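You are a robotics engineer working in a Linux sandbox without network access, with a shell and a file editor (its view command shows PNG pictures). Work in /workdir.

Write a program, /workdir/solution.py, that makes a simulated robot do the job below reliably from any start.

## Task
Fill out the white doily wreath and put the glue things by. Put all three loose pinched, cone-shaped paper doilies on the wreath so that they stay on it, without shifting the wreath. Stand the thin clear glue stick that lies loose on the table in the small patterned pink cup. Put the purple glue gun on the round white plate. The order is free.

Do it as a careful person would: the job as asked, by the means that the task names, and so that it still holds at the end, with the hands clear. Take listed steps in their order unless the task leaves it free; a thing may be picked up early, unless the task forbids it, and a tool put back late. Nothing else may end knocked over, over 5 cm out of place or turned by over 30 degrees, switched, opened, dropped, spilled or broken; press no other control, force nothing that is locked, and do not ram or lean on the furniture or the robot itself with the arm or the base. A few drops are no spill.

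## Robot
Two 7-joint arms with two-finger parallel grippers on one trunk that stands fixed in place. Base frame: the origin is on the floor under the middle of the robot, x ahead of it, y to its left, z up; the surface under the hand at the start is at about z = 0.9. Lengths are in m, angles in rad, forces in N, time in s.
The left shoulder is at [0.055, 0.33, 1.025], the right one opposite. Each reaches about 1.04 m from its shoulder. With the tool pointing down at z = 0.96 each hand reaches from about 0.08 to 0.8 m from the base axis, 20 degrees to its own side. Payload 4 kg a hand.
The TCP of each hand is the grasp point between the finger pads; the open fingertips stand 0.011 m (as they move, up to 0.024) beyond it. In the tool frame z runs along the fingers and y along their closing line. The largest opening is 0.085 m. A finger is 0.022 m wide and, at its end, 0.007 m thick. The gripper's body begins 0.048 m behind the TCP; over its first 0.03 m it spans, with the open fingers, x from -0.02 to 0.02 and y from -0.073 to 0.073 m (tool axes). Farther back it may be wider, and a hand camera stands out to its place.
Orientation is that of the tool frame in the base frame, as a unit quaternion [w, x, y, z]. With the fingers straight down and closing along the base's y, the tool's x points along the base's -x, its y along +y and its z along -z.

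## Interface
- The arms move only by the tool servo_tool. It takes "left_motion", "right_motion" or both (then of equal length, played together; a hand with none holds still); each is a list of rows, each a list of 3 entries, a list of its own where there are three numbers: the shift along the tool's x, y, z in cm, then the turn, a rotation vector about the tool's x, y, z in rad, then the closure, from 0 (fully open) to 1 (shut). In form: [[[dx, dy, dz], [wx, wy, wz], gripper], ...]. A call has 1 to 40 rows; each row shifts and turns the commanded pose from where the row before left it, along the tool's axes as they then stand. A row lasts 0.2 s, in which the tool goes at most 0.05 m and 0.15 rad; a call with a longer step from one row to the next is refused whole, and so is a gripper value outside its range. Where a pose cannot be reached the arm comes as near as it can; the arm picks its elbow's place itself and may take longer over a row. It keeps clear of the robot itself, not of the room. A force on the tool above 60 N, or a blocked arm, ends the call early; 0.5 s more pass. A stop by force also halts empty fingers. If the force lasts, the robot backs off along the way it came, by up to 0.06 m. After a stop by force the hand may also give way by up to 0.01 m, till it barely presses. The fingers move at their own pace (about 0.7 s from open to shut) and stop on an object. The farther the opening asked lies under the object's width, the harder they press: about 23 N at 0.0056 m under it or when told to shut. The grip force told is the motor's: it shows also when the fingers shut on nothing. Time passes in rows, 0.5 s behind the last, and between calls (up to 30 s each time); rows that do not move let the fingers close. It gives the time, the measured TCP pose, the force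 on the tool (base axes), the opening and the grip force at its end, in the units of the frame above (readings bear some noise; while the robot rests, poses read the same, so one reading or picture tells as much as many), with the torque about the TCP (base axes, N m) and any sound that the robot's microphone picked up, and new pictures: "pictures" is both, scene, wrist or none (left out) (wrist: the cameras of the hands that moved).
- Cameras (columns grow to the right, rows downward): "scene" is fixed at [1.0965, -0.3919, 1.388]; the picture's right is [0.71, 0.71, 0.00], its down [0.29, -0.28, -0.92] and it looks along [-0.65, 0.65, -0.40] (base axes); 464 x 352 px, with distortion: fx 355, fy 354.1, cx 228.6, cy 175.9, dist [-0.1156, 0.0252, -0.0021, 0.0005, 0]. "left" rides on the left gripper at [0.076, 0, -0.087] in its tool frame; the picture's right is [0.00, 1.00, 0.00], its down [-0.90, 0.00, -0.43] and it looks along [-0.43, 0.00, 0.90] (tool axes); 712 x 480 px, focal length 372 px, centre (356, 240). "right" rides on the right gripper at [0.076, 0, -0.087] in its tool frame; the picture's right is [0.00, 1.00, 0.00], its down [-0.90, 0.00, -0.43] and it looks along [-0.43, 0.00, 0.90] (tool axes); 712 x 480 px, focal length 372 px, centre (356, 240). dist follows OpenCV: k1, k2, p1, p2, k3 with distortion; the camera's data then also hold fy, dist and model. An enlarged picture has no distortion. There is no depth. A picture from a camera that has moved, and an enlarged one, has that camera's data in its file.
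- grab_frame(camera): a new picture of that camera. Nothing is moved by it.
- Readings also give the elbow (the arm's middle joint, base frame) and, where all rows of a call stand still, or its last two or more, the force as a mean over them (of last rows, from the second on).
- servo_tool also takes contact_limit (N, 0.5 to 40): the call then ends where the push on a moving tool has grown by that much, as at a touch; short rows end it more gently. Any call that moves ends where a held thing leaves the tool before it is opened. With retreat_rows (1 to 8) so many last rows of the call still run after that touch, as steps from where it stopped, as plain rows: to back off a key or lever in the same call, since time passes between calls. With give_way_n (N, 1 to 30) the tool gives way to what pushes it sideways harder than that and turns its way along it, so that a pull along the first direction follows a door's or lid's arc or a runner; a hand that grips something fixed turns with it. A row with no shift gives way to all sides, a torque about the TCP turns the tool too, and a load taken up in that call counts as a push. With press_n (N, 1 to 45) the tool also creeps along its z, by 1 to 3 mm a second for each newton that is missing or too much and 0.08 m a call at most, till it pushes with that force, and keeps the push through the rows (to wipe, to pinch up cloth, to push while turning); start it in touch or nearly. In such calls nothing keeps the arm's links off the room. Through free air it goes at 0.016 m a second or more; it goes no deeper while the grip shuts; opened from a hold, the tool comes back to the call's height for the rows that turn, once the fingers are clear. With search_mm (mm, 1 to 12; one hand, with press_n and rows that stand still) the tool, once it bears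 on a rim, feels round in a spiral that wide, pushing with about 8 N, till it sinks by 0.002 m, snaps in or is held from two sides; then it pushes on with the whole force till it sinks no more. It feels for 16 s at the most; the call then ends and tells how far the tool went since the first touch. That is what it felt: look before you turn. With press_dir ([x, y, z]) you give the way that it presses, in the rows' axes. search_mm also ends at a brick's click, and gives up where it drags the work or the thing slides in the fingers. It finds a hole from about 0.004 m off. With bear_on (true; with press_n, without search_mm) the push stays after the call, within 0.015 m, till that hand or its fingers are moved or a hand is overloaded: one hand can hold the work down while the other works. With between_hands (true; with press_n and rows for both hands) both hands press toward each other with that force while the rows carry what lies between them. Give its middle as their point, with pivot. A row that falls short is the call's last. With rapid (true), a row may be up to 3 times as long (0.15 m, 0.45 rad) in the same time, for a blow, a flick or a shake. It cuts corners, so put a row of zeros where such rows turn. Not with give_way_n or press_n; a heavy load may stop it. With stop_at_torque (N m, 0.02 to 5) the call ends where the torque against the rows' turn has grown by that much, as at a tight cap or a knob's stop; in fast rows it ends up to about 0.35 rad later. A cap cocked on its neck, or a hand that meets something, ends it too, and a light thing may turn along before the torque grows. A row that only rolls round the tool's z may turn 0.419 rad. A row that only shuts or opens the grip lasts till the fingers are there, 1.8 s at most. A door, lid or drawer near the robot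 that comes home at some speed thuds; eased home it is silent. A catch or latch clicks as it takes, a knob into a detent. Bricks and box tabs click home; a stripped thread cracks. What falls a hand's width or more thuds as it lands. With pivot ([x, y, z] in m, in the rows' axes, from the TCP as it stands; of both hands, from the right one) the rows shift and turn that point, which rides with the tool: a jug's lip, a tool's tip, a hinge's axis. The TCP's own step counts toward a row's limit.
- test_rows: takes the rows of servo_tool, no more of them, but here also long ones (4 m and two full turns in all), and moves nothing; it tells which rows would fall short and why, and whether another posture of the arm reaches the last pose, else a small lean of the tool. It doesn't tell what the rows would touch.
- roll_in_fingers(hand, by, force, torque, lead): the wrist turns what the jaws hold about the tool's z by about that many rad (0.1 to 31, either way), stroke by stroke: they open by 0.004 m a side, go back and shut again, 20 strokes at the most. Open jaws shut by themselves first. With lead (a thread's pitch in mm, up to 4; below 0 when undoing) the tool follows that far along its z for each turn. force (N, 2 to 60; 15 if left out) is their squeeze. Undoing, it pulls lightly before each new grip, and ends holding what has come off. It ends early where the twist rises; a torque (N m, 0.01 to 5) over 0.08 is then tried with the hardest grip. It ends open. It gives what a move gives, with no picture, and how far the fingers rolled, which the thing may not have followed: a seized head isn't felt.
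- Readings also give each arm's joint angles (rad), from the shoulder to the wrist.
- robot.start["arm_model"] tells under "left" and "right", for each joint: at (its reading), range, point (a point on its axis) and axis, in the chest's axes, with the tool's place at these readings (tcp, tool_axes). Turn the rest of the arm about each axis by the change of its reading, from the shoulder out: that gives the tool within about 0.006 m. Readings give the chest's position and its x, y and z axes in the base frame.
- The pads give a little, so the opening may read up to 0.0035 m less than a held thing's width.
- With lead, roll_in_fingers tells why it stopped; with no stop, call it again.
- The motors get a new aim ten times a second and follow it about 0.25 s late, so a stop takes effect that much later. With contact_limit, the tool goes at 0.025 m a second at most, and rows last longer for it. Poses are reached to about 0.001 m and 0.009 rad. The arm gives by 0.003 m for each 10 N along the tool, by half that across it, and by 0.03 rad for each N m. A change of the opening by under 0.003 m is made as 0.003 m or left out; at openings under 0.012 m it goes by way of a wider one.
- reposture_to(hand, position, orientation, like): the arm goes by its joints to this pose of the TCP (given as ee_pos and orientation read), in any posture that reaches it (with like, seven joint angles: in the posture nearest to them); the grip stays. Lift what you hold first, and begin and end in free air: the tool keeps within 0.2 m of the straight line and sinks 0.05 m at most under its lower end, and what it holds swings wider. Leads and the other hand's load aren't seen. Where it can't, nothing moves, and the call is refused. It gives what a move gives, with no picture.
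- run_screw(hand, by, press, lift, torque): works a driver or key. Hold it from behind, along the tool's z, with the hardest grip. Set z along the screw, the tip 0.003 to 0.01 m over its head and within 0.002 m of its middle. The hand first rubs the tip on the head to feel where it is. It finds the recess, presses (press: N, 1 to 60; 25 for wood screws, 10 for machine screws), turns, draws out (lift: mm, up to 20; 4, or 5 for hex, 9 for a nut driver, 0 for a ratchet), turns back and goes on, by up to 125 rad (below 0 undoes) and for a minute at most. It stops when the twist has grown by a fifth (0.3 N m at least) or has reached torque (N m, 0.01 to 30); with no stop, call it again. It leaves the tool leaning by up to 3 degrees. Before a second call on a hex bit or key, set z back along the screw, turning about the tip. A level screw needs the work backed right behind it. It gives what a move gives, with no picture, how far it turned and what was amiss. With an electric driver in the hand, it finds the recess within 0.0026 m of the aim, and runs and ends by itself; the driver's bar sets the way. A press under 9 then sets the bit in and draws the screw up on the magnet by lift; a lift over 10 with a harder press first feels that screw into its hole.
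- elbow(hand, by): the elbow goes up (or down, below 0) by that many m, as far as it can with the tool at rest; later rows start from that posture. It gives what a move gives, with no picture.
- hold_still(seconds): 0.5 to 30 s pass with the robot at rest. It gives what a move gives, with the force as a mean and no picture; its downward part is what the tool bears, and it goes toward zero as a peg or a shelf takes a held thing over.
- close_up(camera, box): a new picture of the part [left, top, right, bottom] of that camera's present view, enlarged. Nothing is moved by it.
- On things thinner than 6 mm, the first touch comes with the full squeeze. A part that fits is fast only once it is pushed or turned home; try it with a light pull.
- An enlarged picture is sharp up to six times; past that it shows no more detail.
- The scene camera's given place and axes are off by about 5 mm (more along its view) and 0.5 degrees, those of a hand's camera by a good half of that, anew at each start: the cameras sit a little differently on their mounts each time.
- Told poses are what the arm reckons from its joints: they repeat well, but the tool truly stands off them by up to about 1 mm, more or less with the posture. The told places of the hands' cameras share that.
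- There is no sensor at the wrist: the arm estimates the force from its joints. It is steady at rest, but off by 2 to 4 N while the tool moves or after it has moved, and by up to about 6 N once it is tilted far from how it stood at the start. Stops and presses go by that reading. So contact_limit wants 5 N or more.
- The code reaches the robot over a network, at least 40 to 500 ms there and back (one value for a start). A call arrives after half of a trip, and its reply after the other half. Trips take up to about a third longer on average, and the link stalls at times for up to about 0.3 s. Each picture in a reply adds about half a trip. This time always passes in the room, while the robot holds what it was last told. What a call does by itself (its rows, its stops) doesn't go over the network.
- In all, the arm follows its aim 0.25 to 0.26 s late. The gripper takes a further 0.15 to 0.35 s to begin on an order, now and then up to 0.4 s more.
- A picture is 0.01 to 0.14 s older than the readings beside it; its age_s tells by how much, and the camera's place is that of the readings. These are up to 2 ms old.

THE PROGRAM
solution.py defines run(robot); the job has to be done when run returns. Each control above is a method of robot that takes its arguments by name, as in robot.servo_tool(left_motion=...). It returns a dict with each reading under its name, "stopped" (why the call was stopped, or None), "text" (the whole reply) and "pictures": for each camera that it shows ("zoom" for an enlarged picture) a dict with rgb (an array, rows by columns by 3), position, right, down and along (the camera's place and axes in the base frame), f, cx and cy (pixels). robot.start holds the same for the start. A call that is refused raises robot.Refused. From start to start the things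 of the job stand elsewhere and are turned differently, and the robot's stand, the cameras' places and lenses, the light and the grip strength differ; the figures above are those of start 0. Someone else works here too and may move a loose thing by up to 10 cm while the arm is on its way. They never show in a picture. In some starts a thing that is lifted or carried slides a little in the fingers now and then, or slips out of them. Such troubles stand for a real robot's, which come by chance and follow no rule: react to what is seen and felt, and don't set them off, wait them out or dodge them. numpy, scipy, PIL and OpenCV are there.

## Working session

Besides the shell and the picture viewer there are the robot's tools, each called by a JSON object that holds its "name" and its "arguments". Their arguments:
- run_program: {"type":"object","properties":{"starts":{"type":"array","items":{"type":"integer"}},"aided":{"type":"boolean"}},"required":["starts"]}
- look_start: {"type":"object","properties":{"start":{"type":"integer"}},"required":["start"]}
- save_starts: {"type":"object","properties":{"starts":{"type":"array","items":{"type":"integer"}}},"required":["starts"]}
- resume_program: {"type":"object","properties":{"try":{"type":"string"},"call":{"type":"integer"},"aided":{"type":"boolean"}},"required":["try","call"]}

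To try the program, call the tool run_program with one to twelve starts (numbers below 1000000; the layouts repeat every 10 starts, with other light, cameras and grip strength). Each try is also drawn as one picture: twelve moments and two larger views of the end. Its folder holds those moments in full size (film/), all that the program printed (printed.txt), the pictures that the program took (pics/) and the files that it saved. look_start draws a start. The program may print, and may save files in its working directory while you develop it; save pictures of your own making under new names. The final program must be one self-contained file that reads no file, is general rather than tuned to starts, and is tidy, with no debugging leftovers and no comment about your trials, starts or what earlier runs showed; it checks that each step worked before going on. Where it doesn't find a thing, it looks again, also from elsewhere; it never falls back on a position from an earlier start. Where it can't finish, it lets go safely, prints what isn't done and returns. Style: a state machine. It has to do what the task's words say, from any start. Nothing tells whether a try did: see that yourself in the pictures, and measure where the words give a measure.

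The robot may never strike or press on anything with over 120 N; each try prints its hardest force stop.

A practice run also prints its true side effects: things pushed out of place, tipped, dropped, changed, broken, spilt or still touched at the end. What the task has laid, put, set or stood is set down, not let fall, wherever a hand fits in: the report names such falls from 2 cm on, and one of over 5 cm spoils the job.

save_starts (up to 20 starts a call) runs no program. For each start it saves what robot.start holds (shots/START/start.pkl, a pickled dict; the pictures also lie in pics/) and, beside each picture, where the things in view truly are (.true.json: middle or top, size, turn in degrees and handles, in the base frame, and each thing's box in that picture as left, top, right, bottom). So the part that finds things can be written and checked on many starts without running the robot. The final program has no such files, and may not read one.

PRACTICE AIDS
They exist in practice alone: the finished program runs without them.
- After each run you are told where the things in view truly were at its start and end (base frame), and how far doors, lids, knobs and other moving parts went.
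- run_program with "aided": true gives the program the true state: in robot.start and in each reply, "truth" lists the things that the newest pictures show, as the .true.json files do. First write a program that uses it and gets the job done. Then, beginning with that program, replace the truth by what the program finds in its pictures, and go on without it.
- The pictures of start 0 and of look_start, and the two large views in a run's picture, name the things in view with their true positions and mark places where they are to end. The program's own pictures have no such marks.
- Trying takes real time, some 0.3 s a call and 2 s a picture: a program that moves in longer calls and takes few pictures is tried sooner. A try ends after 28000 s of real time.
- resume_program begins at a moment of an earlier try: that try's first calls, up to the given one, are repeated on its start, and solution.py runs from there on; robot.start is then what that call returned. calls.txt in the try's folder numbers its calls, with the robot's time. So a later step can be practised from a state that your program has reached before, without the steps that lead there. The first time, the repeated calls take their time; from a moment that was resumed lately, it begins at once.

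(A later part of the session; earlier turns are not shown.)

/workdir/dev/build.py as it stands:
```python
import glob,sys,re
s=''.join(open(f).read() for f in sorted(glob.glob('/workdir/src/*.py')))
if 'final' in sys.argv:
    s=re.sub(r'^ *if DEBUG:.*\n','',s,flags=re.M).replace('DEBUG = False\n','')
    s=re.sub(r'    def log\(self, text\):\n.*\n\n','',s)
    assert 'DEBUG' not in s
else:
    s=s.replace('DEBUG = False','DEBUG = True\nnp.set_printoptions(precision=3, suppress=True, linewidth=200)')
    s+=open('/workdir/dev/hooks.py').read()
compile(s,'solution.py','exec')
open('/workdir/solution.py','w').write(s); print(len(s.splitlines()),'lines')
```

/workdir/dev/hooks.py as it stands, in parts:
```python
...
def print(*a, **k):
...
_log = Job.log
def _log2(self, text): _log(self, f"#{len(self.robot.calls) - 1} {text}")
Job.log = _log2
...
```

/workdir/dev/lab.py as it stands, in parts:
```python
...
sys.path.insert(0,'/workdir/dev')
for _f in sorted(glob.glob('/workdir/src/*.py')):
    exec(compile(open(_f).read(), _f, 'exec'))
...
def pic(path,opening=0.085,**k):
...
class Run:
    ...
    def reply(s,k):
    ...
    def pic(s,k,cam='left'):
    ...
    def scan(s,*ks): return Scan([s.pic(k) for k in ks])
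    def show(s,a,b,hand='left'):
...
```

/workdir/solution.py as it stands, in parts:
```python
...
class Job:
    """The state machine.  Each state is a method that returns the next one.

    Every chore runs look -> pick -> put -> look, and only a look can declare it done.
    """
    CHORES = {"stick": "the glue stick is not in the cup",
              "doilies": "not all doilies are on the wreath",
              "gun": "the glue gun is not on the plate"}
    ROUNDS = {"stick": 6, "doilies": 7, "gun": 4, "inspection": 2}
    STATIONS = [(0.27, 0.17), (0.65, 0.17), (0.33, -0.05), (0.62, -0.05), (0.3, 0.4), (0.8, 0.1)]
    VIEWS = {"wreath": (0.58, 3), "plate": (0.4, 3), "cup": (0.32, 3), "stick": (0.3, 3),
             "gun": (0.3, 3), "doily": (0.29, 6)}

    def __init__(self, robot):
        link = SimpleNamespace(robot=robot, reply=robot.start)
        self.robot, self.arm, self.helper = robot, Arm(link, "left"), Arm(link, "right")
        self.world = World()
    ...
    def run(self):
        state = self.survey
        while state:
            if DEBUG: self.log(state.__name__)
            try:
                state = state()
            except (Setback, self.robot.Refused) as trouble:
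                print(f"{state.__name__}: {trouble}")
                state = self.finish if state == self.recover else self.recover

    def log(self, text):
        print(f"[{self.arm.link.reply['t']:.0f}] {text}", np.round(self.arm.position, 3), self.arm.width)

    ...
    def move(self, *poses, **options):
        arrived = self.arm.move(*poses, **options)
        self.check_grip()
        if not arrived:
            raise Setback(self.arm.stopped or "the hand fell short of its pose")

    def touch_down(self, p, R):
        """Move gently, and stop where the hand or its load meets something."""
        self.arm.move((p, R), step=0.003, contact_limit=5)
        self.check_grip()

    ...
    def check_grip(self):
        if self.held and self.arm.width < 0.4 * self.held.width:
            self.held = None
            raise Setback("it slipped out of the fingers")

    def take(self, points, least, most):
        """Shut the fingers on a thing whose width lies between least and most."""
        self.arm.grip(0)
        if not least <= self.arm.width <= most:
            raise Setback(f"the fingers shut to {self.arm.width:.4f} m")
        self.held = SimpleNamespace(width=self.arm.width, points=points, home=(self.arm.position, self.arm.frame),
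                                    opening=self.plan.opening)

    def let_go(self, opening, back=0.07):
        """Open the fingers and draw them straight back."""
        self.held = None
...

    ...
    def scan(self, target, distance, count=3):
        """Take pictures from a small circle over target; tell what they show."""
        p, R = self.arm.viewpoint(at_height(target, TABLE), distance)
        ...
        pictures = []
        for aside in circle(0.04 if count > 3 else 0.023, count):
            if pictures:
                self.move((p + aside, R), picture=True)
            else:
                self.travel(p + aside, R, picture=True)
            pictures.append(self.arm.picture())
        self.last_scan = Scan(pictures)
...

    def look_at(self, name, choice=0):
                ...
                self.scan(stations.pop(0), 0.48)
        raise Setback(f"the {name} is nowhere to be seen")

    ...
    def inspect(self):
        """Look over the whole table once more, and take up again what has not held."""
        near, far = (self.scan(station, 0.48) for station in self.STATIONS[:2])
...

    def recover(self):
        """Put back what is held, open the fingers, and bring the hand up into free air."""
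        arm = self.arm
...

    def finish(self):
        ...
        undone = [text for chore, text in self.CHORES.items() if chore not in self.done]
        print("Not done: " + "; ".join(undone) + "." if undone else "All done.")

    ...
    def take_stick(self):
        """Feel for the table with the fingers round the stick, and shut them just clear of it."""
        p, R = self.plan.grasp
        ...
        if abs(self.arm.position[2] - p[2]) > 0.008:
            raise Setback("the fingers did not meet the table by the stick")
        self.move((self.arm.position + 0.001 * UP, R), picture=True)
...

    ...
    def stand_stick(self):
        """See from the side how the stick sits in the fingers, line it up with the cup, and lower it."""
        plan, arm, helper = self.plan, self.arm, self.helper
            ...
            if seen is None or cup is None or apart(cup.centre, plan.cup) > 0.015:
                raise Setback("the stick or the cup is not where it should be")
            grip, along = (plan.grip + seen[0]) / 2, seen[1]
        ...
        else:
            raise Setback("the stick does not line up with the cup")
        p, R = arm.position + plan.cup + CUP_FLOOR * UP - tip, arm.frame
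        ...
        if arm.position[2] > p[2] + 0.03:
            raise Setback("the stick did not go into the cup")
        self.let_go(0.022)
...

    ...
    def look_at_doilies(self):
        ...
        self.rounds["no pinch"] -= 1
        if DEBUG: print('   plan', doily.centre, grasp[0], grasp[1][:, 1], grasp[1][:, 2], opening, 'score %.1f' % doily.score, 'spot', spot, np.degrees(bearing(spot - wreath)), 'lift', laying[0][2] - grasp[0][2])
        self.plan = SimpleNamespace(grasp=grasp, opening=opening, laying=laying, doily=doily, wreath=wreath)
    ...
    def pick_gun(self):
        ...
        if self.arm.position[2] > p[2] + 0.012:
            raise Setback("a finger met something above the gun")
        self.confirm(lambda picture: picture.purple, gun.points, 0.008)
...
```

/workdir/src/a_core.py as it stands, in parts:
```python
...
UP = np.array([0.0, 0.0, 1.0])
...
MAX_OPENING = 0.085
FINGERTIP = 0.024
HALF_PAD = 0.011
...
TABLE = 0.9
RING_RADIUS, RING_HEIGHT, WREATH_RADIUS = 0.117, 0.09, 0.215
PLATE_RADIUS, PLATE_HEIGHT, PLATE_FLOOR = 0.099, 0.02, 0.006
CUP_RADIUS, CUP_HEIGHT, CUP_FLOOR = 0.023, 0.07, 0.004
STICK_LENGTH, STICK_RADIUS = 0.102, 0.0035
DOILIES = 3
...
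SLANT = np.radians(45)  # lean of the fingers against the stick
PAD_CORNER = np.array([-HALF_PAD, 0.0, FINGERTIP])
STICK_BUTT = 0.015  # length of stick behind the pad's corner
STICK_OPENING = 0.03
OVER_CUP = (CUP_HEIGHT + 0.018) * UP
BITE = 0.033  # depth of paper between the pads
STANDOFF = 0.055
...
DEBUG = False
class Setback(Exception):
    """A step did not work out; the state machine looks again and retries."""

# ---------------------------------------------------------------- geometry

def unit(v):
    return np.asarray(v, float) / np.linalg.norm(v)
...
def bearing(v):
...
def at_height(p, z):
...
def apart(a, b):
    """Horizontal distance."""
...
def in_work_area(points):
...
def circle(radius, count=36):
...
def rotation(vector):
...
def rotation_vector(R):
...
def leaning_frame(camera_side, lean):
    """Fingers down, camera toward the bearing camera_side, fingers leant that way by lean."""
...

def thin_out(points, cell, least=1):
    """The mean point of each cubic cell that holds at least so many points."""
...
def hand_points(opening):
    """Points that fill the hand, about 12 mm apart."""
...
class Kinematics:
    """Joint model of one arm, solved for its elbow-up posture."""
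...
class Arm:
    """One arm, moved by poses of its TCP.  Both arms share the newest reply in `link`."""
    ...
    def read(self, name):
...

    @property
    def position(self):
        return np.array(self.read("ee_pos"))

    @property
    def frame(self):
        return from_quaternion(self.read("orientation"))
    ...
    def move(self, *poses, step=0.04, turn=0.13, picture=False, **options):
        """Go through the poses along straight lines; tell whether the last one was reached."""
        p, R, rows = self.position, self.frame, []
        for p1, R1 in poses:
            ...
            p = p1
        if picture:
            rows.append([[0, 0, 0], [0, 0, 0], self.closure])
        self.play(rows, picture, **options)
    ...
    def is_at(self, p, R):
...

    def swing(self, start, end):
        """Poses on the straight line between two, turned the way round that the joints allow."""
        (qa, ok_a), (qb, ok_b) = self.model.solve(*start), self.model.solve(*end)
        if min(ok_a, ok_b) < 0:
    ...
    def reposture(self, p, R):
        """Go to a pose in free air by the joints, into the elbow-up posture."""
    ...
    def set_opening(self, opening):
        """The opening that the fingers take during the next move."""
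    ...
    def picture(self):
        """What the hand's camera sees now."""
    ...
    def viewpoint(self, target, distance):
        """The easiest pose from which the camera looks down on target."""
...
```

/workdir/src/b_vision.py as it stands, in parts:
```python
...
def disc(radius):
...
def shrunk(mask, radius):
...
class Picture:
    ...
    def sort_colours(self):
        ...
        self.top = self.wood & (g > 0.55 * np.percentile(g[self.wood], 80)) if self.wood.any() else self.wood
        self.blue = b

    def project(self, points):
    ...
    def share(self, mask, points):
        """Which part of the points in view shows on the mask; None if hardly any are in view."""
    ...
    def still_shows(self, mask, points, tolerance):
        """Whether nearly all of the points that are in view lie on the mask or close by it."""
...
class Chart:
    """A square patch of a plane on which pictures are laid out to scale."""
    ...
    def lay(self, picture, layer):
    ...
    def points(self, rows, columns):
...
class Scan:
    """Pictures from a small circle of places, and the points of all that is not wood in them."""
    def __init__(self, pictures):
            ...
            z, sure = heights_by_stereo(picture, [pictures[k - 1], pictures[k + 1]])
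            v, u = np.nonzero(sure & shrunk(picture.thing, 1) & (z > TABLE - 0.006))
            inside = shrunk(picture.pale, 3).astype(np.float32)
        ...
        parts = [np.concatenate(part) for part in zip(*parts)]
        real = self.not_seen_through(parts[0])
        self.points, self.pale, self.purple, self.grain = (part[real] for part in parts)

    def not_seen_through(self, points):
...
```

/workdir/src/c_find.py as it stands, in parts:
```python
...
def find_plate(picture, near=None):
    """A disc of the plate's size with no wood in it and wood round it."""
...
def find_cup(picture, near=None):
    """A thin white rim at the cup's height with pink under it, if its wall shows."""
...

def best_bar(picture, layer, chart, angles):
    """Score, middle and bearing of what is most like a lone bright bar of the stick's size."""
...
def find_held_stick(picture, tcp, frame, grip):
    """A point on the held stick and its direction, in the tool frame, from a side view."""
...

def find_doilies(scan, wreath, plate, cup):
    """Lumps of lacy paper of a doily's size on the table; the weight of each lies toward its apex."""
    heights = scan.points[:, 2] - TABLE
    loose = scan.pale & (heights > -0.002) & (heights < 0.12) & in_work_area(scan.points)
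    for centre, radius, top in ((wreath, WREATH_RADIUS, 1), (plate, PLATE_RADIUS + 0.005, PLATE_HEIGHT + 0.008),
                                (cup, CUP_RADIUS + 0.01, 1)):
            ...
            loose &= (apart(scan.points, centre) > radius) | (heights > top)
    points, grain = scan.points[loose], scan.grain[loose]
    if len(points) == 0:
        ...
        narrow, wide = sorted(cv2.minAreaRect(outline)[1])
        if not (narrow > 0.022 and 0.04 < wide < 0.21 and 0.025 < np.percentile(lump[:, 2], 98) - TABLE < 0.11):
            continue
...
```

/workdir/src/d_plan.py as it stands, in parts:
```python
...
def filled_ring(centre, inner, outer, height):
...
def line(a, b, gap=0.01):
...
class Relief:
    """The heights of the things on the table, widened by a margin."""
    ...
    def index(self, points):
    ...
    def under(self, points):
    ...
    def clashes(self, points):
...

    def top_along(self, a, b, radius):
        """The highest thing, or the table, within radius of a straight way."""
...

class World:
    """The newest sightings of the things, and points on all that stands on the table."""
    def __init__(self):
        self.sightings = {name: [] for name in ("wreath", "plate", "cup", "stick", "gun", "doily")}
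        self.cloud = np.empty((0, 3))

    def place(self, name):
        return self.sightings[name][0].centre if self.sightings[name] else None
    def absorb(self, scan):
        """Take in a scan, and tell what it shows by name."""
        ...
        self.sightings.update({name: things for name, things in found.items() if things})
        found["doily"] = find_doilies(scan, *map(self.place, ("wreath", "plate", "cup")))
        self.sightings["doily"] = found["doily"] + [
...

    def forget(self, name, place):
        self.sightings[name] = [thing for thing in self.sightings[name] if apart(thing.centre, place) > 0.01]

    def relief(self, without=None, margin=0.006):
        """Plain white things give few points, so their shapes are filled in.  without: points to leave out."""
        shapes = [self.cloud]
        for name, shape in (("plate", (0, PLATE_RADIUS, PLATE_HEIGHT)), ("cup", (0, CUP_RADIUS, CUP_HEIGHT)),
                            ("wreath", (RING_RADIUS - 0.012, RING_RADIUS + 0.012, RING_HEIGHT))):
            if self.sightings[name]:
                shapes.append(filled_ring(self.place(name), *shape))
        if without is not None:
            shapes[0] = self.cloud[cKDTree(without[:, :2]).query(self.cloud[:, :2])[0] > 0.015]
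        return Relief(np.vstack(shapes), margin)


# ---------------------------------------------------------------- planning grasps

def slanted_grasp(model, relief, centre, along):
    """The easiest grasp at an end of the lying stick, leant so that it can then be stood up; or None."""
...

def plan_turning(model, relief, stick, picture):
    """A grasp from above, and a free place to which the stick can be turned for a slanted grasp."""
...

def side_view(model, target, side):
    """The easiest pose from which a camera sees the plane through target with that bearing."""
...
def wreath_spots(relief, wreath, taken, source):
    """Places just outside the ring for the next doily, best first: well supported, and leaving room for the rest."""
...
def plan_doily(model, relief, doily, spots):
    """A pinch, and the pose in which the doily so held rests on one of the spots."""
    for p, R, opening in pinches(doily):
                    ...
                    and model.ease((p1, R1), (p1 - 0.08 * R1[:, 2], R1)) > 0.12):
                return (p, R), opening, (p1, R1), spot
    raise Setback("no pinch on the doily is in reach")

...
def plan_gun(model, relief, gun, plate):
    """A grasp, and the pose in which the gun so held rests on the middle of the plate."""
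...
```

View /workdir/tmp/m.png

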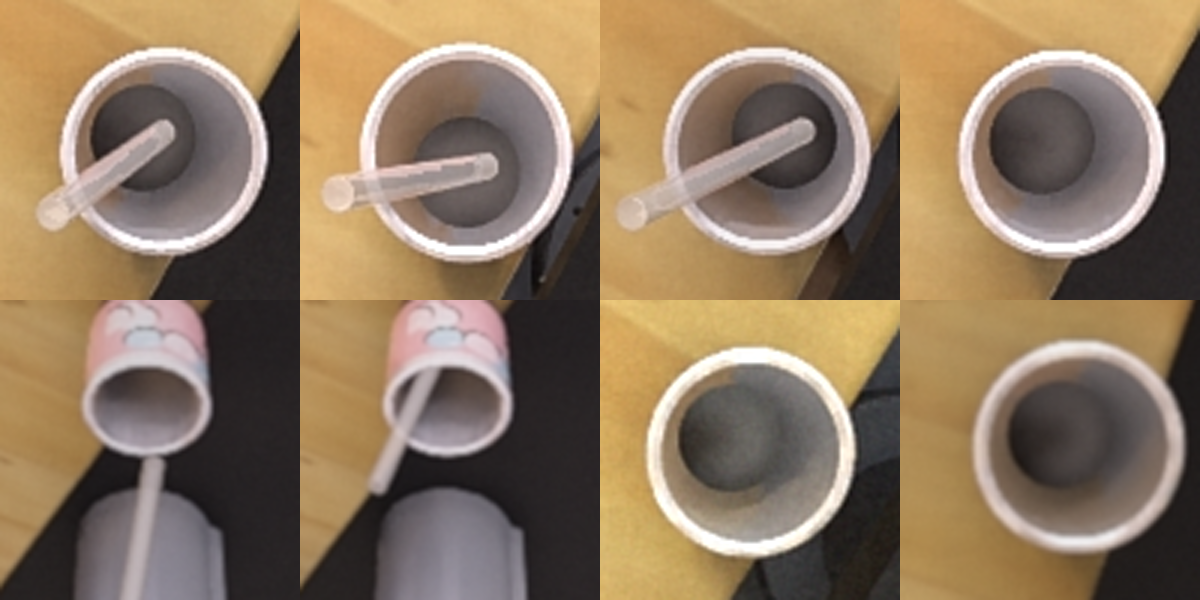

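```bash
cd /workdir; cat > dev/sub.py <<'E'
A,B,C,D,J=('/workdir/src/'+n for n in ('a_core.py','b_vision.py','c_find.py','d_plan.py','e_job.py'))
def sub(p,a,b):
    s=open(p).read(); assert s.count(a)==1,(p,a[:80],s.count(a)); open(p,'w').write(s.replace(a,b))
def cut(p,a,b,new):
    """replace from the start of a up to (not including) b"""
    s=open(p).read(); assert s.count(a)==1,(p,a,s.count(a)); i=s.index(a); j=s.index(b,i+1) if b else len(s)
    open(p,'w').write(s[:i]+new+s[j:])
E
python3 - <<'E'
exec(open('/workdir/dev/sub.py').read())
sub(A,'''def thin_out(''','''def between(poses, step, turn):
    """The poses, with more put in so that no step is longer or turns farther than that."""
    way = [poses[0]]
    for (p0, R0), (p1, R1) in zip(poses, poses[1:]):
        spin = rotation_vector(R0.T @ R1)
        n = max(1, int(np.ceil(max(np.linalg.norm(p1 - p0) / step, np.linalg.norm(spin) / turn) - 0.01)))
        way += [(p0 + (p1 - p0) * k / n, R0 @ rotation(spin * k / n)) for k in range(1, n + 1)]
    return way


def upper_hull(values):
    hull = np.array(values)
    for a, b in combinations(range(len(hull)), 2):
        hull[a:b + 1] = np.maximum(hull[a:b + 1], np.linspace(values[a], values[b], b - a + 1))
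    return hull


def thin_out(''')
cut(A,"        p, R, rows = self.position, self.frame, []","        if picture:\n            rows.append",'''        way = between([self.pose, *poses], step, turn)
        rows = [[(100 * R0.T @ (p1 - p0)).tolist(), rotation_vector(R0.T @ R1).tolist(), self.closure]
                for (p0, R0), (p1, R1) in zip(way, way[1:])]
''')
sub(A,'''    @property
    def width(self):''','''    @property
    def pose(self):
        return self.position, self.frame

    @property
    def width(self):''')
sub(A,'''    def swing(self, start, end):
        """Poses on the straight line between two, turned the way round that the joints allow."""
''','''    def swing(self, end):
        """Poses on the straight line to end, turned the way round that the joints allow."""
        start = self.pose
''')
# vision
sub(B,"        self.blue = b\n","        self.dark = ~self.purple & (g < 0.36 * np.median(g[self.top] if self.top.any() else g))\n        self.blue = b\n")
sub(B,"shrunk(picture.thing, 1) & (z > TABLE - 0.006))","shrunk(picture.thing, 1) & ~picture.dark & (z > TABLE - 0.006))")
sub(B,"        real = self.not_seen_through(parts[0])\n","        real = in_work_area(parts[0]) & self.not_seen_through(parts[0])\n")
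sub(C," & (heights < 0.12) & in_work_area(scan.points)\n"," & (heights < 0.12)\n")
sub(C,'''def best_bar(''','''def holds_stick(picture, cup):
    """Whether a bright bar crosses the cup's dark inside, seen from above."""
    chart = Chart(cup + CUP_HEIGHT * UP, 0.03, 0.0005)
    grey = cv2.GaussianBlur(chart.lay(picture, picture.grey), (0, 0), 1.5)
    radius = apart(chart.points(*np.indices(grey.shape)), cup)
    bar = cv2.morphologyEx(grey, cv2.MORPH_TOPHAT, disc(0.006 / chart.cell))
    rim = np.median(grey[np.abs(radius - CUP_RADIUS + 0.002) < 0.001])
    if DEBUG: print('   bar in cup', np.percentile(bar[radius < 0.014], 94) / rim)
    return np.percentile(bar[radius < 0.014], 94) > 0.1 * rim


def best_bar(''')
# planning
cut(D,"    def top_along(","class World",'''    def sunk(self, points):
        """How far the points would have to rise to clear the things and the table."""
        return float((np.maximum(self.under(points), TABLE) - points[:, 2]).max())

    def clear_along(self, poses, body):
        """Whether points that ride with the tool pass all things on the way through the poses."""
        return not any(self.clashes(p + body @ R.T) for p, R in between(poses, 0.006, 0.08))


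''')
cut(D,"    def relief(self","# ---------------------------------------------------------------- planning grasps",'''    def relief(self, without=None, margin=0.006):
        """Plain white things give few points, so their shapes are filled in.  without: points to leave out."""
        cloud = self.cloud
        if without is not None:
            cloud = cloud[cKDTree(without[:, :2]).query(cloud[:, :2])[0] > 0.015]
        shapes = {"plate": (0, PLATE_RADIUS, PLATE_HEIGHT), "cup": (0, CUP_RADIUS + 0.004, CUP_HEIGHT + 0.002),
                  "wreath": (RING_RADIUS - 0.012, RING_RADIUS + 0.012, RING_HEIGHT)}
        return Relief(np.vstack([cloud] + [filled_ring(self.place(name), *shape)
                                           for name, shape in shapes.items() if self.sightings[name]]), margin)


''')
cut(D,"def plan_turning(","def side_view(",'''def turning_grasps(model, relief, roomy, stick):
    """Grasps from above on the lying stick as (position, frame, opening), those with most room first."""
    grasps = []
    for forward, lean in product((stick.along, -stick.along), np.radians([0, 22, -22])):
        R = leaning_frame(bearing(forward), lean)
        p = stick.centre - R @ [-HALF_PAD * np.sign(lean), 0, FINGERTIP]
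        if model.ease((p, R), (p + 0.12 * UP, R)) < 0.1:
            continue
        for opening, offset in product((STICK_OPENING, 0.019), np.linspace(-0.044, 0.044, 12)):
            hand = p + offset * forward + hand_points(opening) @ R.T
            cost = (10 * relief.clashes(hand) + 0.3 * roomy.clashes(hand) + abs(offset) / 0.04
                    + 3 * abs(lean) + 2 * (opening < STICK_OPENING))
            grasps.append((cost, p + offset * forward, R, opening))
    return [grasp[1:] for grasp in sorted(grasps, key=lambda grasp: grasp[0])]


def plan_turning(model, world, stick, picture):
    """A grasp, its opening, and the poses that slide and turn the stick to where a slanted grasp fits."""
    relief, roomy = world.relief(), world.relief(margin=0.015)
    body, shut = line(*np.outer([-0.5, 0.5], STICK_LENGTH * stick.along), 0.004), hand_points(0.008)
    room = filled_ring(np.zeros(3), 0, STICK_LENGTH / 2, 0)[::7] * [1, 1, 0]
    shifts = []
    for shift in sorted(np.mgrid[-0.15:0.151:0.015, -0.15:0.151:0.015, 0:1].reshape(3, -1).T, key=np.linalg.norm):
        centre = stick.centre + shift
        on_table = picture.share(picture.top, centre + circle(STICK_LENGTH / 2 + 0.025)) or 0
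        if on_table > 0.9 and not roomy.clashes(centre + room):
            rubs = [relief.clashes(point + body) for point in line(stick.centre, centre, 0.005)]
            if np.diff(rubs).max() <= 0:
                shifts.append(shift)
    for p, R, opening in turning_grasps(model, relief, roomy, stick)[:16]:
        for shift in shifts[:40]:
            way = [(p, R), (p + shift, R)]
            rubs = [roomy.clashes(point + shut @ R.T) for point in line(p, p + shift, 0.006)]
            if max(rubs) > rubs[0] or rubs[-1] > 0:
                continue
            turns = []
            for angle in np.radians(np.arange(-90, 91, 15)):
                spin = rotation(angle * UP)
                end = stick.centre + shift + spin @ (p - stick.centre), spin @ R
                later = slanted_grasp(model, roomy, stick.centre + shift, spin @ stick.along)
                ease = min(later[0], model.ease(end), 0.3) - 0.01 * abs(angle) if later else 0
                if ease > 0.2 and roomy.clear_along([way[1], end], hand_points(STICK_OPENING)):
                    turns.append((ease, end))
            if turns:
                return way + [max(turns, key=lambda turn: turn[0])[1]], opening
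    raise Setback("there is no room to turn the stick")


def plan_standing(model, relief, cup, grip, along, sides):
    """The easiest pose in which the held stick stands in the cup, and the bearing of its camera side."""
    tip, best = grip + (STICK_LENGTH - STICK_BUTT) * along, (0.03, None)
    for tilt, side in product(np.radians([0, 8, -8]), sides):
        R = leaning_frame(side, tilt - np.arctan2(along[0], along[2]))
        p = cup + (CUP_FLOOR + 0.004) * UP - R @ tip
        p = p + max(relief.sunk(p + hand_points(0.022) @ R.T) + 0.003, 0) * UP
        ease = model.ease((p, R), (p + OVER_CUP, R)) - 2 * abs(tilt)
        if ease > best[0] and (p + R @ tip)[2] < TABLE + CUP_FLOOR + 0.017:
            best = ease, (p, R, side)
    if best[1] is None:
        raise Setback("the stick cannot be stood in the cup as it is held")
    return best[1]


''')
E
cat > tmp/u7.py <<'E'
exec(open('/workdir/dev/lab.py').read()); DEBUG=True
for run,ks in (('009_start7',(47,48,49,9,10,11,25,26,27)),('009_start2',(9,10,11)),('009_start0',(9,10,11,19,20,21)),('008_start0',(9,10,11))):
    r=Run(run); print(run)
    for k in ks:
        p=r.pic(k); DEBUG=False; c=find_cup(p); DEBUG=True; holds_stick(p,c.centre)
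E
python3 tmp/u7.py | tr '\n' ' ' | sed 's/bar in cup//g'
```

```text
009_start7     0.45123988     0.31684345     0.41313827     0.059061628     0.023340367     0.06260234     0.060846727     0.025100747     0.060434483 009_start2     0.0676477     0.020611139     0.0693961 009_start0     0.044567302     0.022326278     0.051337846     0.037400424     0.02631856     0.05279923 008_start0     0.045763567     0.028208075     0.047471106 
```

```bash
cd /workdir; python3 - <<'E'
exec(open('/workdir/dev/sub.py').read())
sub(C,"94) > 0.1 * rim","94) > 0.16 * rim")
cut(C,"def find_doilies(","    points, grain = scan.points[loose]",'''def find_doilies(scan, explained):
    """Lumps of lacy paper of a doily's size on the table; the weight of each lies toward its apex."""
    loose = scan.pale & ~explained & (scan.points[:, 2] > TABLE - 0.002) & (scan.points[:, 2] < TABLE + 0.12)
''')
sub(C,'''        if not (narrow > 0.022 and 0.04 < wide < 0.21 and 0.025 < np.percentile(lump[:, 2], 98) - TABLE < 0.11):''',
'''        foot, top = np.percentile(lump[:, 2], [3, 98]) - TABLE
        if not (narrow > 0.022 and 0.04 < wide < 0.21 and foot < 0.04 and 0.025 < top < 0.11):''')
sub(D,"        self.cloud = np.empty((0, 3))\n","        self.cloud = np.empty((0, 3))\n        self.bare_wreath = None\n")
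sub(D,'''find_doilies(scan, *map(self.place, ("wreath", "plate", "cup")))''','''find_doilies(scan, self.explains(scan.points))''')
sub(D,'''    def forget(self''','''    def explains(self, points):
        """Which of the points belong to the wreath, the plate or the cup."""
        known = np.zeros(len(points), bool)
        if self.sightings["wreath"]:
            wreath = self.place("wreath")
            known = apart(points, wreath) < WREATH_RADIUS
            if self.bare_wreath is not None:
                known &= Relief(wreath + self.bare_wreath, margin=0.015).under(points) > 0
        for name, radius, top in (("plate", PLATE_RADIUS, PLATE_HEIGHT), ("cup", CUP_RADIUS + 0.005, STICK_LENGTH)):
            if self.sightings[name]:
                known |= (apart(points, self.place(name)) < radius + 0.005) & (points[:, 2] < TABLE + top + 0.008)
        return known

    def doilies_on_wreath(self, scan):
        """The middles of the large lumps that have come onto the wreath since the first close look at it."""
        wreath, points = self.place("wreath"), thin_out(scan.points, 0.003, 2)
        points = points[apart(points, wreath) < WREATH_RADIUS]
        if self.bare_wreath is None:
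            self.bare_wreath = np.vstack([points, filled_ring(wreath, *RING_SHAPE),
                                          filled_ring(wreath, 0, RING_RADIUS, 0.02)]) - wreath
        before = Relief(wreath + self.bare_wreath, margin=0.009).under(points)
        new, lumps = points[(before > 0) & (points[:, 2] > np.maximum(before + 0.008, TABLE + 0.05))], []
        while len(new):
            crowd = cKDTree(new[:, :2]).query_ball_point(new[:, :2], 0.04, return_length=True)
            if DEBUG: print('   on wreath', len(new), crowd.max(), new[crowd.argmax()] - wreath)
            if crowd.max() < 70:
                break
            lumps.append(new[apart(new, new[crowd.argmax()]) < 0.06].mean(0))
            new = new[apart(new, lumps[-1]) > 0.07]
        return lumps

    def forget(self''')
sub(D,'''"wreath": (RING_RADIUS - 0.012, RING_RADIUS + 0.012, RING_HEIGHT)}''','''"wreath": RING_SHAPE}''')
sub(A,"PLATE_RADIUS, PLATE_HEIGHT, PLATE_FLOOR =","RING_SHAPE = RING_RADIUS - 0.012, RING_RADIUS + 0.012, RING_HEIGHT\nPLATE_RADIUS, PLATE_HEIGHT, PLATE_FLOOR =")
sub(A,'''

# ---------------------------------------------------------------- geometry''','''

class Missing(Setback):
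    """A search of the whole table did not turn a thing up."""


# ---------------------------------------------------------------- geometry''')
E
cat > src/e_job.py <<'E'


# ---------------------------------------------------------------- the job

class Job:
    """The state machine.  Each state is a method that returns the next one.

    Every chore runs look -> pick -> put -> look, and only a look can declare it done.
    """
    CHORES = {"stick": "the glue stick is not in the cup",
              "doilies": "not all doilies are on the wreath",
              "gun": "the glue gun is not on the plate"}
    ROUNDS = {"stick": 10, "doilies": 14, "gun": 7, "inspection": 3}
    STATIONS = [(0.27, 0.17), (0.65, 0.17), (0.33, -0.05), (0.62, -0.05), (0.3, 0.4), (0.8, 0.1)]
    VIEWS = {"wreath": (0.58, 3), "plate": (0.4, 3), "cup": (0.32, 3), "stick": (0.3, 3),
             "gun": (0.3, 3), "doily": (0.29, 6)}  # distance, number of pictures

    def __init__(self, robot):
        link = SimpleNamespace(robot=robot, reply=robot.start)
        self.arm, self.helper = Arm(link, "left"), Arm(link, "right")
        self.world = World()
        self.done, self.rounds = set(), Counter()
        self.chore = self.plan = self.held = self.last_scan = None
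        self.passed_over = 0

    def run(self):
        state = self.survey
        while state:
            if DEBUG: self.log(state.__name__)
            try:
                state = state()
            except Exception as trouble:
                print(f"{state.__name__}: {trouble}")
                if DEBUG: isinstance(trouble, Setback) or print(traceback.format_exc())
                self.rounds[self.chore] += 3 * isinstance(trouble, Missing)
                state = {self.recover: self.finish, self.finish: None}.get(state, self.recover)

    def log(self, text):
        print(f"[{self.arm.link.reply['t']:.0f}] {text}", np.round(self.arm.position, 3), self.arm.width)

    # -- moving

    def park_helper(self):
        helper = self.helper
        pose = np.array([0.36, -0.42, TABLE + 0.32]), leaning_frame(np.radians(30), np.radians(25))
        if not (helper.is_at(*pose) or helper.reposture(*pose)):
            helper.move((at_height(helper.position, TABLE + 0.36), helper.frame))
            helper.move(*helper.swing(pose))

    def move(self, *poses, **options):
        arrived = self.arm.move(*poses, **options)
        self.check_grip()
        if not arrived:
            raise Setback(self.arm.stopped or "the hand fell short of its pose")

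    def touch_down(self, p, R):
        """Move gently, and stop where the hand or its load meets something."""
        self.arm.move((p, R), step=0.003, contact_limit=5)
        self.check_grip()

    def travel(self, p, R, clearance=0.02, step=0.04, turn=0.13, **options):
        """Go over the things on the way, no higher than the hand and its load need."""
        held = self.held
        body = np.vstack([hand_points(0.03), held.body]) if held else hand_points(MAX_OPENING)
        relief = self.world.relief(without=held.points if held else None, margin=0.018)
        way = between([self.arm.pose, *self.arm.swing((p, R))], 0.8 * step, turn)
        heights = upper_hull([q[2] + max(relief.sunk(q + body @ frame.T) + clearance, 0) for q, frame in way])
        self.move(*[(at_height(q, z), frame) for (q, frame), z in zip(way, heights)], (p, R),
                  step=step, turn=turn, **options)

    def check_grip(self):
        if self.held and self.arm.width < 0.4 * self.held.width:
            self.held = None
            raise Setback("it slipped out of the fingers")

    def take(self, points, least, most):
        """Shut the fingers on the thing at these points, whose width lies between least and most."""
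        self.arm.grip(0)
        if not least <= self.arm.width <= most:
            raise Setback(f"the fingers shut to {self.arm.width:.4f} m")
        p, R = self.arm.pose
        self.held = SimpleNamespace(width=self.arm.width, points=points, body=(points - p) @ R, home=(p, R))

    def let_go(self, opening, back=0.07):
        """Open the fingers and draw them straight back."""
        self.held = None
        self.arm.grip(opening)
        self.move((self.arm.position - back * self.arm.frame[:, 2], self.arm.frame), step=0.015)

    # -- looking

    def scan(self, target, distance, count=3):
        """Take pictures from a small circle over target; tell what they show."""
        p, R = self.arm.viewpoint(at_height(target, TABLE), distance)
        p[2] += max(self.world.relief(margin=0.05).sunk(p + hand_points(MAX_OPENING) @ R.T) + 0.02, 0)
        self.arm.set_opening(MAX_OPENING)
        pictures = []
        for aside in circle(0.04 if count > 3 else 0.023, count):
            (self.move if pictures else self.travel)(*([(p + aside, R)] if pictures else (p + aside, R)), picture=True)
            pictures.append(self.arm.picture())
        self.last_scan = Scan(pictures)
        return self.world.absorb(self.last_scan)

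    def look_at(self, name, choice=0, search=True):
        """A close look at a thing.  Where it is not at its last place, search the table, or give None."""
        stations, sightings = list(self.STATIONS) * search, self.world.sightings
        for _ in range(14):
            if sightings[name]:
                places = sorted((thing.centre for thing in sightings[name]),
                                key=lambda place: apart(place, self.arm.model.shoulder))
                aim = places[choice % len(places)]
                self.world.forget(name, aim)
                for thing in self.scan(aim, *self.VIEWS[name])[name]:
                    if apart(thing.centre, aim) < 0.025:
                        return thing
            elif stations:
                stations.sort(key=lambda station: apart(station, self.arm.position))
                self.scan(stations.pop(0), 0.48)
        if search:
            raise Missing(f"the {name} is nowhere to be seen")
        return None

    def confirm(self, mask, points, tolerance):
        """Make sure that a thing has not been moved since it was looked at."""
        picture = self.arm.picture()
        if not picture.still_shows(mask(picture), points, tolerance):
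            raise Setback("a thing is no longer where it was seen")

    # -- states: the frame

    def survey(self):
        self.park_helper()
        self.arm.reposture(*self.arm.viewpoint(at_height(self.STATIONS[1], TABLE), 0.48))
        self.scan(self.STATIONS[1], 0.48)
        self.scan(self.STATIONS[0], 0.48)
        return self.choose

    def choose(self):
        for self.chore, state in (("stick", self.look_at_stick), ("doilies", self.look_at_doilies),
                                  ("gun", self.look_at_gun), ("inspection", self.inspect)):
            if self.chore not in self.done and self.rounds[self.chore] < self.ROUNDS[self.chore]:
                self.rounds[self.chore] += 1
                return state
        return self.finish

    def inspect(self):
        """Look over the whole table once more, and take up again what has not held."""
        near, far = (self.scan(station, 0.48) for station in self.STATIONS[:2])
        gun, plate = self.world.place("gun"), self.world.place("plate")
        doubts = {"stick": near["stick"] or not near["cup"], "doilies": near["doily"] or far["doily"],
                  "gun": gun is None or plate is None or apart(gun, plate) > 0.06}
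        reopened = {chore for chore in self.done if doubts[chore] and self.rounds["inspection"] < 3}
        self.done = self.done - reopened if reopened else self.done | {"inspection"}
        return self.choose

    def recover(self):
        """Put back what is held, open the fingers, and bring the hand up into free air."""
        arm = self.arm
        if self.held:
            p, R = self.held.home
            try:
                if apart(arm.position, p) > 0.01:
                    self.travel(p + 0.02 * UP, R, step=0.025)
                self.touch_down(p, R)
            except Setback:
                if self.held:
                    arm.move((at_height(arm.position, p[2]), arm.frame), step=0.003, contact_limit=5)
            self.held = None
        if arm.closure == 1:
            arm.grip(self.plan.opening)
        if arm.position[2] < TABLE + 0.2:
            back = arm.position - 0.04 * arm.frame[:, 2]
            arm.move((back, arm.frame), (at_height(back, max(back[2], TABLE + 0.2)), arm.frame), step=0.02)
        self.park_helper()
        home = arm.viewpoint(at_height(self.STATIONS[0], TABLE), 0.48)
        arm.move(*arm.swing(home))
        arm.reposture(*home)
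        return self.choose

    def finish(self):
        undone = [text for chore, text in self.CHORES.items() if chore not in self.done]
        print("Not done: " + "; ".join(undone) + "." if undone else "All done.")
        if self.arm.position[2] < TABLE + 0.25:
            self.arm.grip(0.06)
            self.arm.move((at_height(self.arm.position, TABLE + 0.25), self.arm.frame), step=0.02)

    # -- states: the glue stick

    def look_at_stick(self):
        cup = self.look_at("cup").centre
        if sum(holds_stick(picture, cup) for picture in self.last_scan.pictures) >= 2:
            self.done.add("stick")
            return self.choose
        stick = self.look_at("stick")
        points = line(*(stick.centre + STICK_RADIUS * UP + np.outer([-0.047, 0.047], stick.along)), 0.003)
        grasp = slanted_grasp(self.arm.model, self.world.relief(), stick.centre, stick.along)
        if grasp:
            self.plan = SimpleNamespace(grasp=grasp[1:], opening=STICK_OPENING, points=points, cup=cup)
            return self.lift_stick
        way, opening = plan_turning(self.arm.model, self.world, stick, self.last_scan.references[0])
        self.plan = SimpleNamespace(grasp=way[0], opening=opening, points=points, way=way, stick=stick)
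        return self.turn_stick

    def take_stick(self):
        """Feel for the table with the fingers round the stick, and shut them just clear of it."""
        p, R = self.plan.grasp
        pale = lambda picture: picture.valid & (picture.paleness > 0.35)
        self.arm.set_opening(self.plan.opening)
        self.travel(p + 0.04 * UP, R, picture=True)
        self.confirm(pale, self.plan.points, 0.008)
        self.arm.move((p + 0.012 * UP, R), step=0.005, contact_limit=8)
        if not self.arm.stopped:
            self.touch_down(p - 0.012 * UP, R)
        if abs(self.arm.position[2] - p[2]) > 0.008:
            raise Setback("the fingers did not meet the table by the stick")
        self.move((self.arm.position + 0.001 * UP, R), picture=True)
        self.confirm(pale, self.plan.points, 0.008)
        self.take(self.plan.points, 0.004, 0.011)

    def turn_stick(self):
        """Slide and turn the stick on the table, so that it can be taken at a slant."""
        self.take_stick()
        z, ((p0, R0), _, (p1, R1)) = self.arm.position[2], self.plan.way
        self.move(*[(at_height(p, z + 0.003), R) for p, R in self.plan.way], step=0.012, turn=0.1)
        self.move((at_height(p1, z + 0.001), R1))
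        self.held = None
        self.arm.grip(0.016)
        self.let_go(STICK_OPENING, back=0.04)
        self.plan.stick.centre = p1 + R1 @ R0.T @ (self.plan.stick.centre - p0)
        return self.choose

    def lift_stick(self):
        plan = self.plan
        plan.grip = PAD_CORNER + STICK_RADIUS * plan.grasp[1].T @ UP
        plan.relief = self.world.relief(without=plan.cup + circle(0.015), margin=0.003)
        p, R, plan.side = plan_standing(self.arm.model, plan.relief, plan.cup, plan.grip,
                                        np.array([np.sin(SLANT), 0, np.cos(SLANT)]), np.radians(np.arange(0, 360, 10)))
        self.take_stick()
        self.move((self.arm.position + 0.03 * UP, self.arm.frame), step=0.01)
        self.travel(p + OVER_CUP, R, clearance=0.025, step=0.025, turn=0.1)
        return self.stand_stick

    def stand_stick(self):
        """See from the side how the stick sits in the fingers, line it up with the cup, and lower it."""
        plan, arm, helper = self.plan, self.arm, self.helper
        helper.move(*helper.swing(side_view(helper.model, plan.cup + 0.12 * UP, plan.side)), picture=True)
        for _ in range(4):
            picture = helper.picture()
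            self.check_grip()
            cup, seen = find_cup(picture, plan.cup), find_held_stick(picture, *arm.pose, plan.grip)
            if seen is None or cup is None or apart(cup.centre, plan.cup) > 0.015:
                raise Setback("the stick or the cup is not where it should be")
            grip, along = (plan.grip + seen[0]) / 2, seen[1]
            butt, tip = (arm.position + arm.frame @ (grip + length * along)
                         for length in (0, STICK_LENGTH - STICK_BUTT))
            if apart(tip, plan.cup) < 0.006 and apart(butt, plan.cup) < 0.018:
                break
            p, R, _ = plan_standing(arm.model, plan.relief, plan.cup, grip, along,
                                    plan.side + np.radians([0, 10, -10, 20, -20]))
            self.move((p + OVER_CUP, R), step=0.01, turn=0.06)
        else:
            raise Setback("the stick does not line up with the cup")
        p, R = lowered_into(plan.relief, plan.cup, arm.frame, tip - arm.position), arm.frame
        self.move((at_height(p, arm.position[2]), R))
        arm.move((p, R), step=0.005, contact_limit=5)
        self.check_grip()
        if arm.position[2] > p[2] + 0.02:
            raise Setback("the stick did not go into the cup")
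        self.let_go(0.022)
        self.move((arm.position + 0.07 * UP, R))
        self.park_helper()
        return self.choose

    # -- states: the doilies

    def look_at_doilies(self):
        wreath = self.look_at("wreath").centre
        laid = self.world.doilies_on_wreath(self.last_scan)
        doily = self.look_at("doily", choice=self.passed_over, search=len(laid) < DOILIES)
        if doily is None:
            self.done.add("doilies")
            return self.choose
        relief = self.world.relief(without=doily.points)
        plan = plan_doily(self.arm.model, relief, doily, wreath_spots(relief, wreath, laid, doily.centre))
        if plan is None:
            self.passed_over += 1
            raise Setback("no pinch on the doily is in reach")
        grasp, opening, laying = plan
        if DEBUG: print('   plan', doily.centre, grasp[0], grasp[1][:, 1], grasp[1][:, 2], opening, 'score %.1f' % doily.score, 'az %.0f' % np.degrees(bearing(doily.spot - wreath)), 'lift %.3f' % (laying[0][2] - grasp[0][2]))
        self.plan = SimpleNamespace(grasp=grasp, opening=opening, laying=laying, doily=doily, wreath=wreath)
        return self.pick_doily

    def pick_doily(self):
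        (p, R), doily = self.plan.grasp, self.plan.doily
        self.arm.set_opening(self.plan.opening)
        self.travel(p - STANDOFF * R[:, 2], R, picture=True)
        self.confirm(lambda picture: picture.thing, doily.points, 0.006)
        self.move((p, R), step=0.012, picture=True)
        self.confirm(lambda picture: picture.thing, doily.points, 0.006)
        self.take(doily.points, 0.0006, 0.03)
        self.move((p + 0.02 * UP, R), step=0.01)
        return self.lay_doily

    def lay_doily(self):
        p, R = self.plan.laying
        self.travel(p + 0.025 * UP, R, step=0.022, turn=0.1, picture=True)
        skirt = self.world.bare_wreath[apart(self.world.bare_wreath, [0, 0]) > RING_RADIUS]
        self.confirm(lambda picture: picture.thing, self.plan.wreath + skirt, 0.012)
        self.touch_down(p, R)
        self.let_go(max(0.034, self.plan.opening - 0.01))
        self.world.forget("doily", self.plan.doily.centre)
        return self.choose

    # -- states: the glue gun

    def look_at_gun(self):
        plate = self.look_at("plate").centre
        gun = self.look_at("gun")
        if np.percentile(apart(gun.outline, plate), 98) < PLATE_RADIUS - 0.008:
            self.done.add("gun")
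            return self.choose
        points = np.vstack([gun.points, gun.outline * [1, 1, 0] + TABLE * UP])
        grasp, opening, setting = plan_gun(self.arm.model, self.world.relief(without=points), gun, plate)
        self.plan = SimpleNamespace(grasp=grasp, opening=opening, setting=setting, gun=gun, points=points, plate=plate)
        return self.pick_gun

    def pick_gun(self):
        (p, R), gun = self.plan.grasp, self.plan.gun
        self.arm.set_opening(self.plan.opening)
        self.travel(p + 0.065 * UP, R, picture=True)
        self.confirm(lambda picture: picture.purple, gun.points, 0.008)
        self.arm.move((p, R), step=0.005, contact_limit=6, picture=True)
        if self.arm.position[2] > p[2] + 0.012:
            raise Setback("a finger met something above the gun")
        self.confirm(lambda picture: picture.purple, gun.points, 0.008)
        self.take(self.plan.points, 0.012, 0.06)
        return self.set_gun_down

    def set_gun_down(self):
        p, R = self.plan.setting
        self.travel(p + 0.032 * UP, R, clearance=0.018, step=0.02, turn=0.08, picture=True)
        plate = find_plate(self.arm.picture(), self.plan.plate)
        if plate and apart(plate.centre, self.plan.plate) > 0.012:
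            p = p + plate.centre - self.plan.plate
            self.world.sightings["plate"] = [plate]
            self.move((p + 0.032 * UP, R), step=0.015)
        self.touch_down(p - 0.014 * UP, R)
        self.let_go(self.plan.opening)
        self.plan.gun.centre = self.world.place("plate")
        return self.choose


def run(robot):
    Job(robot).run()
E
python3 - <<'E'
exec(open('/workdir/dev/sub.py').read())
sub(J,'''            (self.move if pictures else self.travel)(*([(p + aside, R)] if pictures else (p + aside, R)), picture=True)
''','''            if pictures:
                self.move((p + aside, R), picture=True)
            else:
                self.travel(p + aside, R, picture=True)
''')
sub(D,'''def plan_standing(''','''def lowered_into(relief, cup, R, tip):
    """The place of the TCP with the stick's tip (from the TCP) just over the cup's floor and the fingers clear."""
    p = cup + (CUP_FLOOR + 0.004) * UP - tip
    return p + max(relief.sunk(p + hand_points(0.022) @ R.T) + 0.003, 0) * UP


def plan_standing(''')
sub(D,'''        p = cup + (CUP_FLOOR + 0.004) * UP - R @ tip
        p = p + max(relief.sunk(p + hand_points(0.022) @ R.T) + 0.003, 0) * UP
''','''        p = lowered_into(relief, cup, R, R @ tip)
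''')
sub(A,"OVER_CUP = (CUP_HEIGHT + 0.018) * UP","OVER_CUP = (CUP_HEIGHT + 0.024) * UP")
sub(D,'''                return (p, R), opening, (p1, R1), spot
    raise Setback("no pinch on the doily is in reach")''','''                if DEBUG: doily.spot = spot
                return (p, R), opening, (p1, R1)
    return None''')
sub(D,'''and the pose in which the doily so held rests on one of the spots."""''','''its opening, and the pose in which the doily so held rests on one of the spots; or None."""''')
s=open('/workdir/dev/hooks.py').read().replace("len(self.robot.calls)","len(self.arm.link.robot.calls)"); open('/workdir/dev/hooks.py','w').write(s)
E
python3 dev/build.py
cat > tmp/u8.py <<'E'
exec(open('/workdir/dev/lab.py').read())
# turning + standing plans, wreath confirm
for run,scans in (('009_start0',((3,4,5),(6,7,8),(9,10,11),(12,13,14),(19,20,21),(22,23,24))),('009_start2',((3,4,5),(6,7,8),(9,10,11),(12,13,14))),('009_start7',((3,4,5),(6,7,8),(9,10,11),(12,13,14)))):
    r=Run(run); model=Kinematics(r.calls[0][2],'left'); w=World()
    for ks in scans: s=r.scan(*ks); f=w.absorb(s)
    st=f['stick'][0]; cup=w.place('cup'); t=time.time()
    print(run,'stick',st.centre,'cup',cup,'high',thin_out(w.cloud[(w.cloud[:,2]>0.985)&(apart(w.cloud,w.place('wreath'))>0.22)],0.03).round(3).tolist())
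    print('  slanted',slanted_grasp(model,w.relief(),st.centre,st.along) is not None)
    way,o=plan_turning(model,w,st,s.references[0]); print('  turn',[(p.round(3).tolist(),R[:,0].round(2).tolist()) for p,R in way],o,'%.1fs'%(time.time()-t))
    R=leaning_frame(0,SLANT); grip=PAD_CORNER+STICK_RADIUS*R.T@UP
    p,R,side=plan_standing(model,w.relief(without=cup+circle(0.015),margin=0.003),cup,grip,np.array([.707,0,.707]),np.radians(np.arange(0,360,10))); print('  stand',p,R[:,2],np.degrees(side))
DEBUG=True
for run in ('009_start0','009_start2','009_start7'):
    r=Run(run); L=open(r.dir+'/log.txt').read().splitlines(); import re
    looks=[int(re.search(r'#(\d+)',l)[1]) for l in L if '] #' in l and 'look_at_doilies' in l]
    lays=[int(re.search(r'#(\d+)',l)[1]) for l in L if '] #' in l and 'lay_doily' in l]
    w=World(); print(run)
    for k in looks[:3]+looks[-1:]:
        DEBUG=False; s=r.scan(k+1,k+2,k+3); f=w.absorb(s); DEBUG=True; print('  laid',len(w.doilies_on_wreath(s)),'loose',len(f['doily']))
    skirt=w.bare_wreath[apart(w.bare_wreath,[0,0])>RING_RADIUS]+w.place('wreath')
    for k in lays[:4]:
        if 'left' in r.calls[k+1][2]['pictures']:
            p=r.pic(k+1); p.still_shows(p.thing,skirt,0.012); p.still_shows(p.thing,skirt+[0.06,-0.03,0],0.012)
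E
python3 tmp/u8.py
```

```text
1467 lines
009_start0 stick [0.2015 0.0241 0.9   ] cup [0.1567 0.0072 0.9   ] high [[0.133, 0.326, 1.076], [0.136, 0.321, 1.087], [0.129, 0.332, 1.072], [0.129, 0.331, 1.085], [0.157, -0.003, 0.985], [0.173, 0.007, 0.995], [0.206, 0.329, 0.991], [0.205, 0.333, 0.988], [0.205, 0.331, 0.995]]
  slanted False
  turn [([0.194, 0.067, 0.924], [-0.17, 0.99, 0.0]), ([0.209, 0.202, 0.924], [-0.17, 0.99, 0.0]), ([0.25, 0.187, 0.924], [0.77, 0.64, 0.0])] 0.019 0.2s
  stand [0.1751 0.0179 1.0042] [-0.6124 -0.3536 -0.7071] 29.999999999999996
009_start2 stick [0.2925 0.1779 0.9   ] cup [ 0.263  -0.0036  0.9   ] high [[0.143, 0.319, 1.08], [0.145, 0.314, 1.088], [0.156, 0.141, 1.004], [0.219, 0.115, 1.041], [0.22, 0.122, 1.042], [0.237, 0.233, 1.042], [0.252, 0.008, 0.986], [0.246, 0.156, 1.044], [0.274, -0.002, 0.987], [0.273, 0.001, 0.992], [0.323, 0.358, 0.987], [0.318, 0.375, 0.985], [0.312, 0.392, 0.987], [0.31, 0.395, 0.991]]
  slanted False
  turn [([0.299, 0.144, 0.926], [-0.17, 0.91, 0.37]), ([0.419, 0.264, 0.926], [-0.17, 0.91, 0.37]), ([0.419, 0.264, 0.926], [-0.17, 0.91, 0.37])] 0.03 0.6s
  stand [0.2767 0.0127 1.0042] [-0.4545 -0.5417 -0.7071] 50.0
009_start7 stick [0.2417 0.2253 0.9   ] cup [0.2113 0.0553 0.9   ] high [[0.133, 0.167, 1.014], [0.133, 0.167, 1.023], [0.146, 0.196, 0.986], [0.22, 0.059, 0.994], [0.22, 0.063, 0.995], [0.258, 0.44, 0.987], [0.257, 0.443, 0.99]]
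  slanted False
  turn [([0.242, 0.221, 0.924], [-0.17, 0.99, 0.0]), ([0.287, 0.281, 0.924], [-0.17, 0.99, 0.0]), ([0.285, 0.282, 0.924], [0.35, 0.94, 0.0])] 0.03 0.2s
  stand [0.225  0.0716 1.0042] [-0.4545 -0.5417 -0.7071] 50.0
009_start0
  laid 0 loose 3
   on wreath 961 525 [0.0233 0.1601 0.1035]
   on wreath 166 60 [-0.0869  0.0404  0.0525]
  laid 1 loose 2
   on wreath 1192 488 [0.0218 0.1638 0.104 ]
   on wreath 495 300 [-0.0782  0.0617  0.1364]
   on wreath 171 109 [0.0188 0.0915 0.1188]
   on wreath 60 41 [-0.1737 -0.0219  0.0836]
  laid 3 loose 1
   on wreath 1776 535 [0.0204 0.1597 0.106 ]
   on wreath 903 323 [-0.0972 -0.0992  0.0896]
   on wreath 402 308 [-0.082   0.0591  0.1418]
   on wreath 76 30 [-0.1742 -0.0086  0.0755]
  laid 3 loose 0
   still 0.9835550181378476
   still 0.6470949263502455
   still 1.0
   still 1.0
   still None
   still None
   still None
   still None
009_start2
  laid 0 loose 3
   on wreath 67 21 [-0.1068 -0.0433  0.1132]
  laid 0 loose 4
  laid 0 loose 4
   on wreath 7 4 [-0.0081 -0.0869  0.074 ]
  laid 0 loose 4
   still 0.999783033195921
   still 0.7231259968102073
   still 1.0
   still 0.9916839916839917
   still 1.0
   still 0.988358089120835
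   still 1.0
   still 0.997140522875817
009_start7
  laid 0 loose 4
   on wreath 326 189 [-0.0887  0.1074  0.1013]
   on wreath 30 28 [-0.1789  0.0635  0.0937]
  laid 1 loose 2
   on wreath 323 207 [-0.0913  0.106   0.1023]
   on wreath 3 2 [-0.0544  0.0155  0.0681]
  laid 1 loose 2
   on wreath 372 223 [-0.0885  0.1094  0.1029]
   on wreath 34 16 [-0.0082  0.082   0.1841]
  laid 1 loose 2
   still 1.0
   still 1.0
   still 1.0
   still 0.9851632047477745
   still 1.0
   still 0.9825581395348837
   still 1.0
   still 0.987218045112782
```

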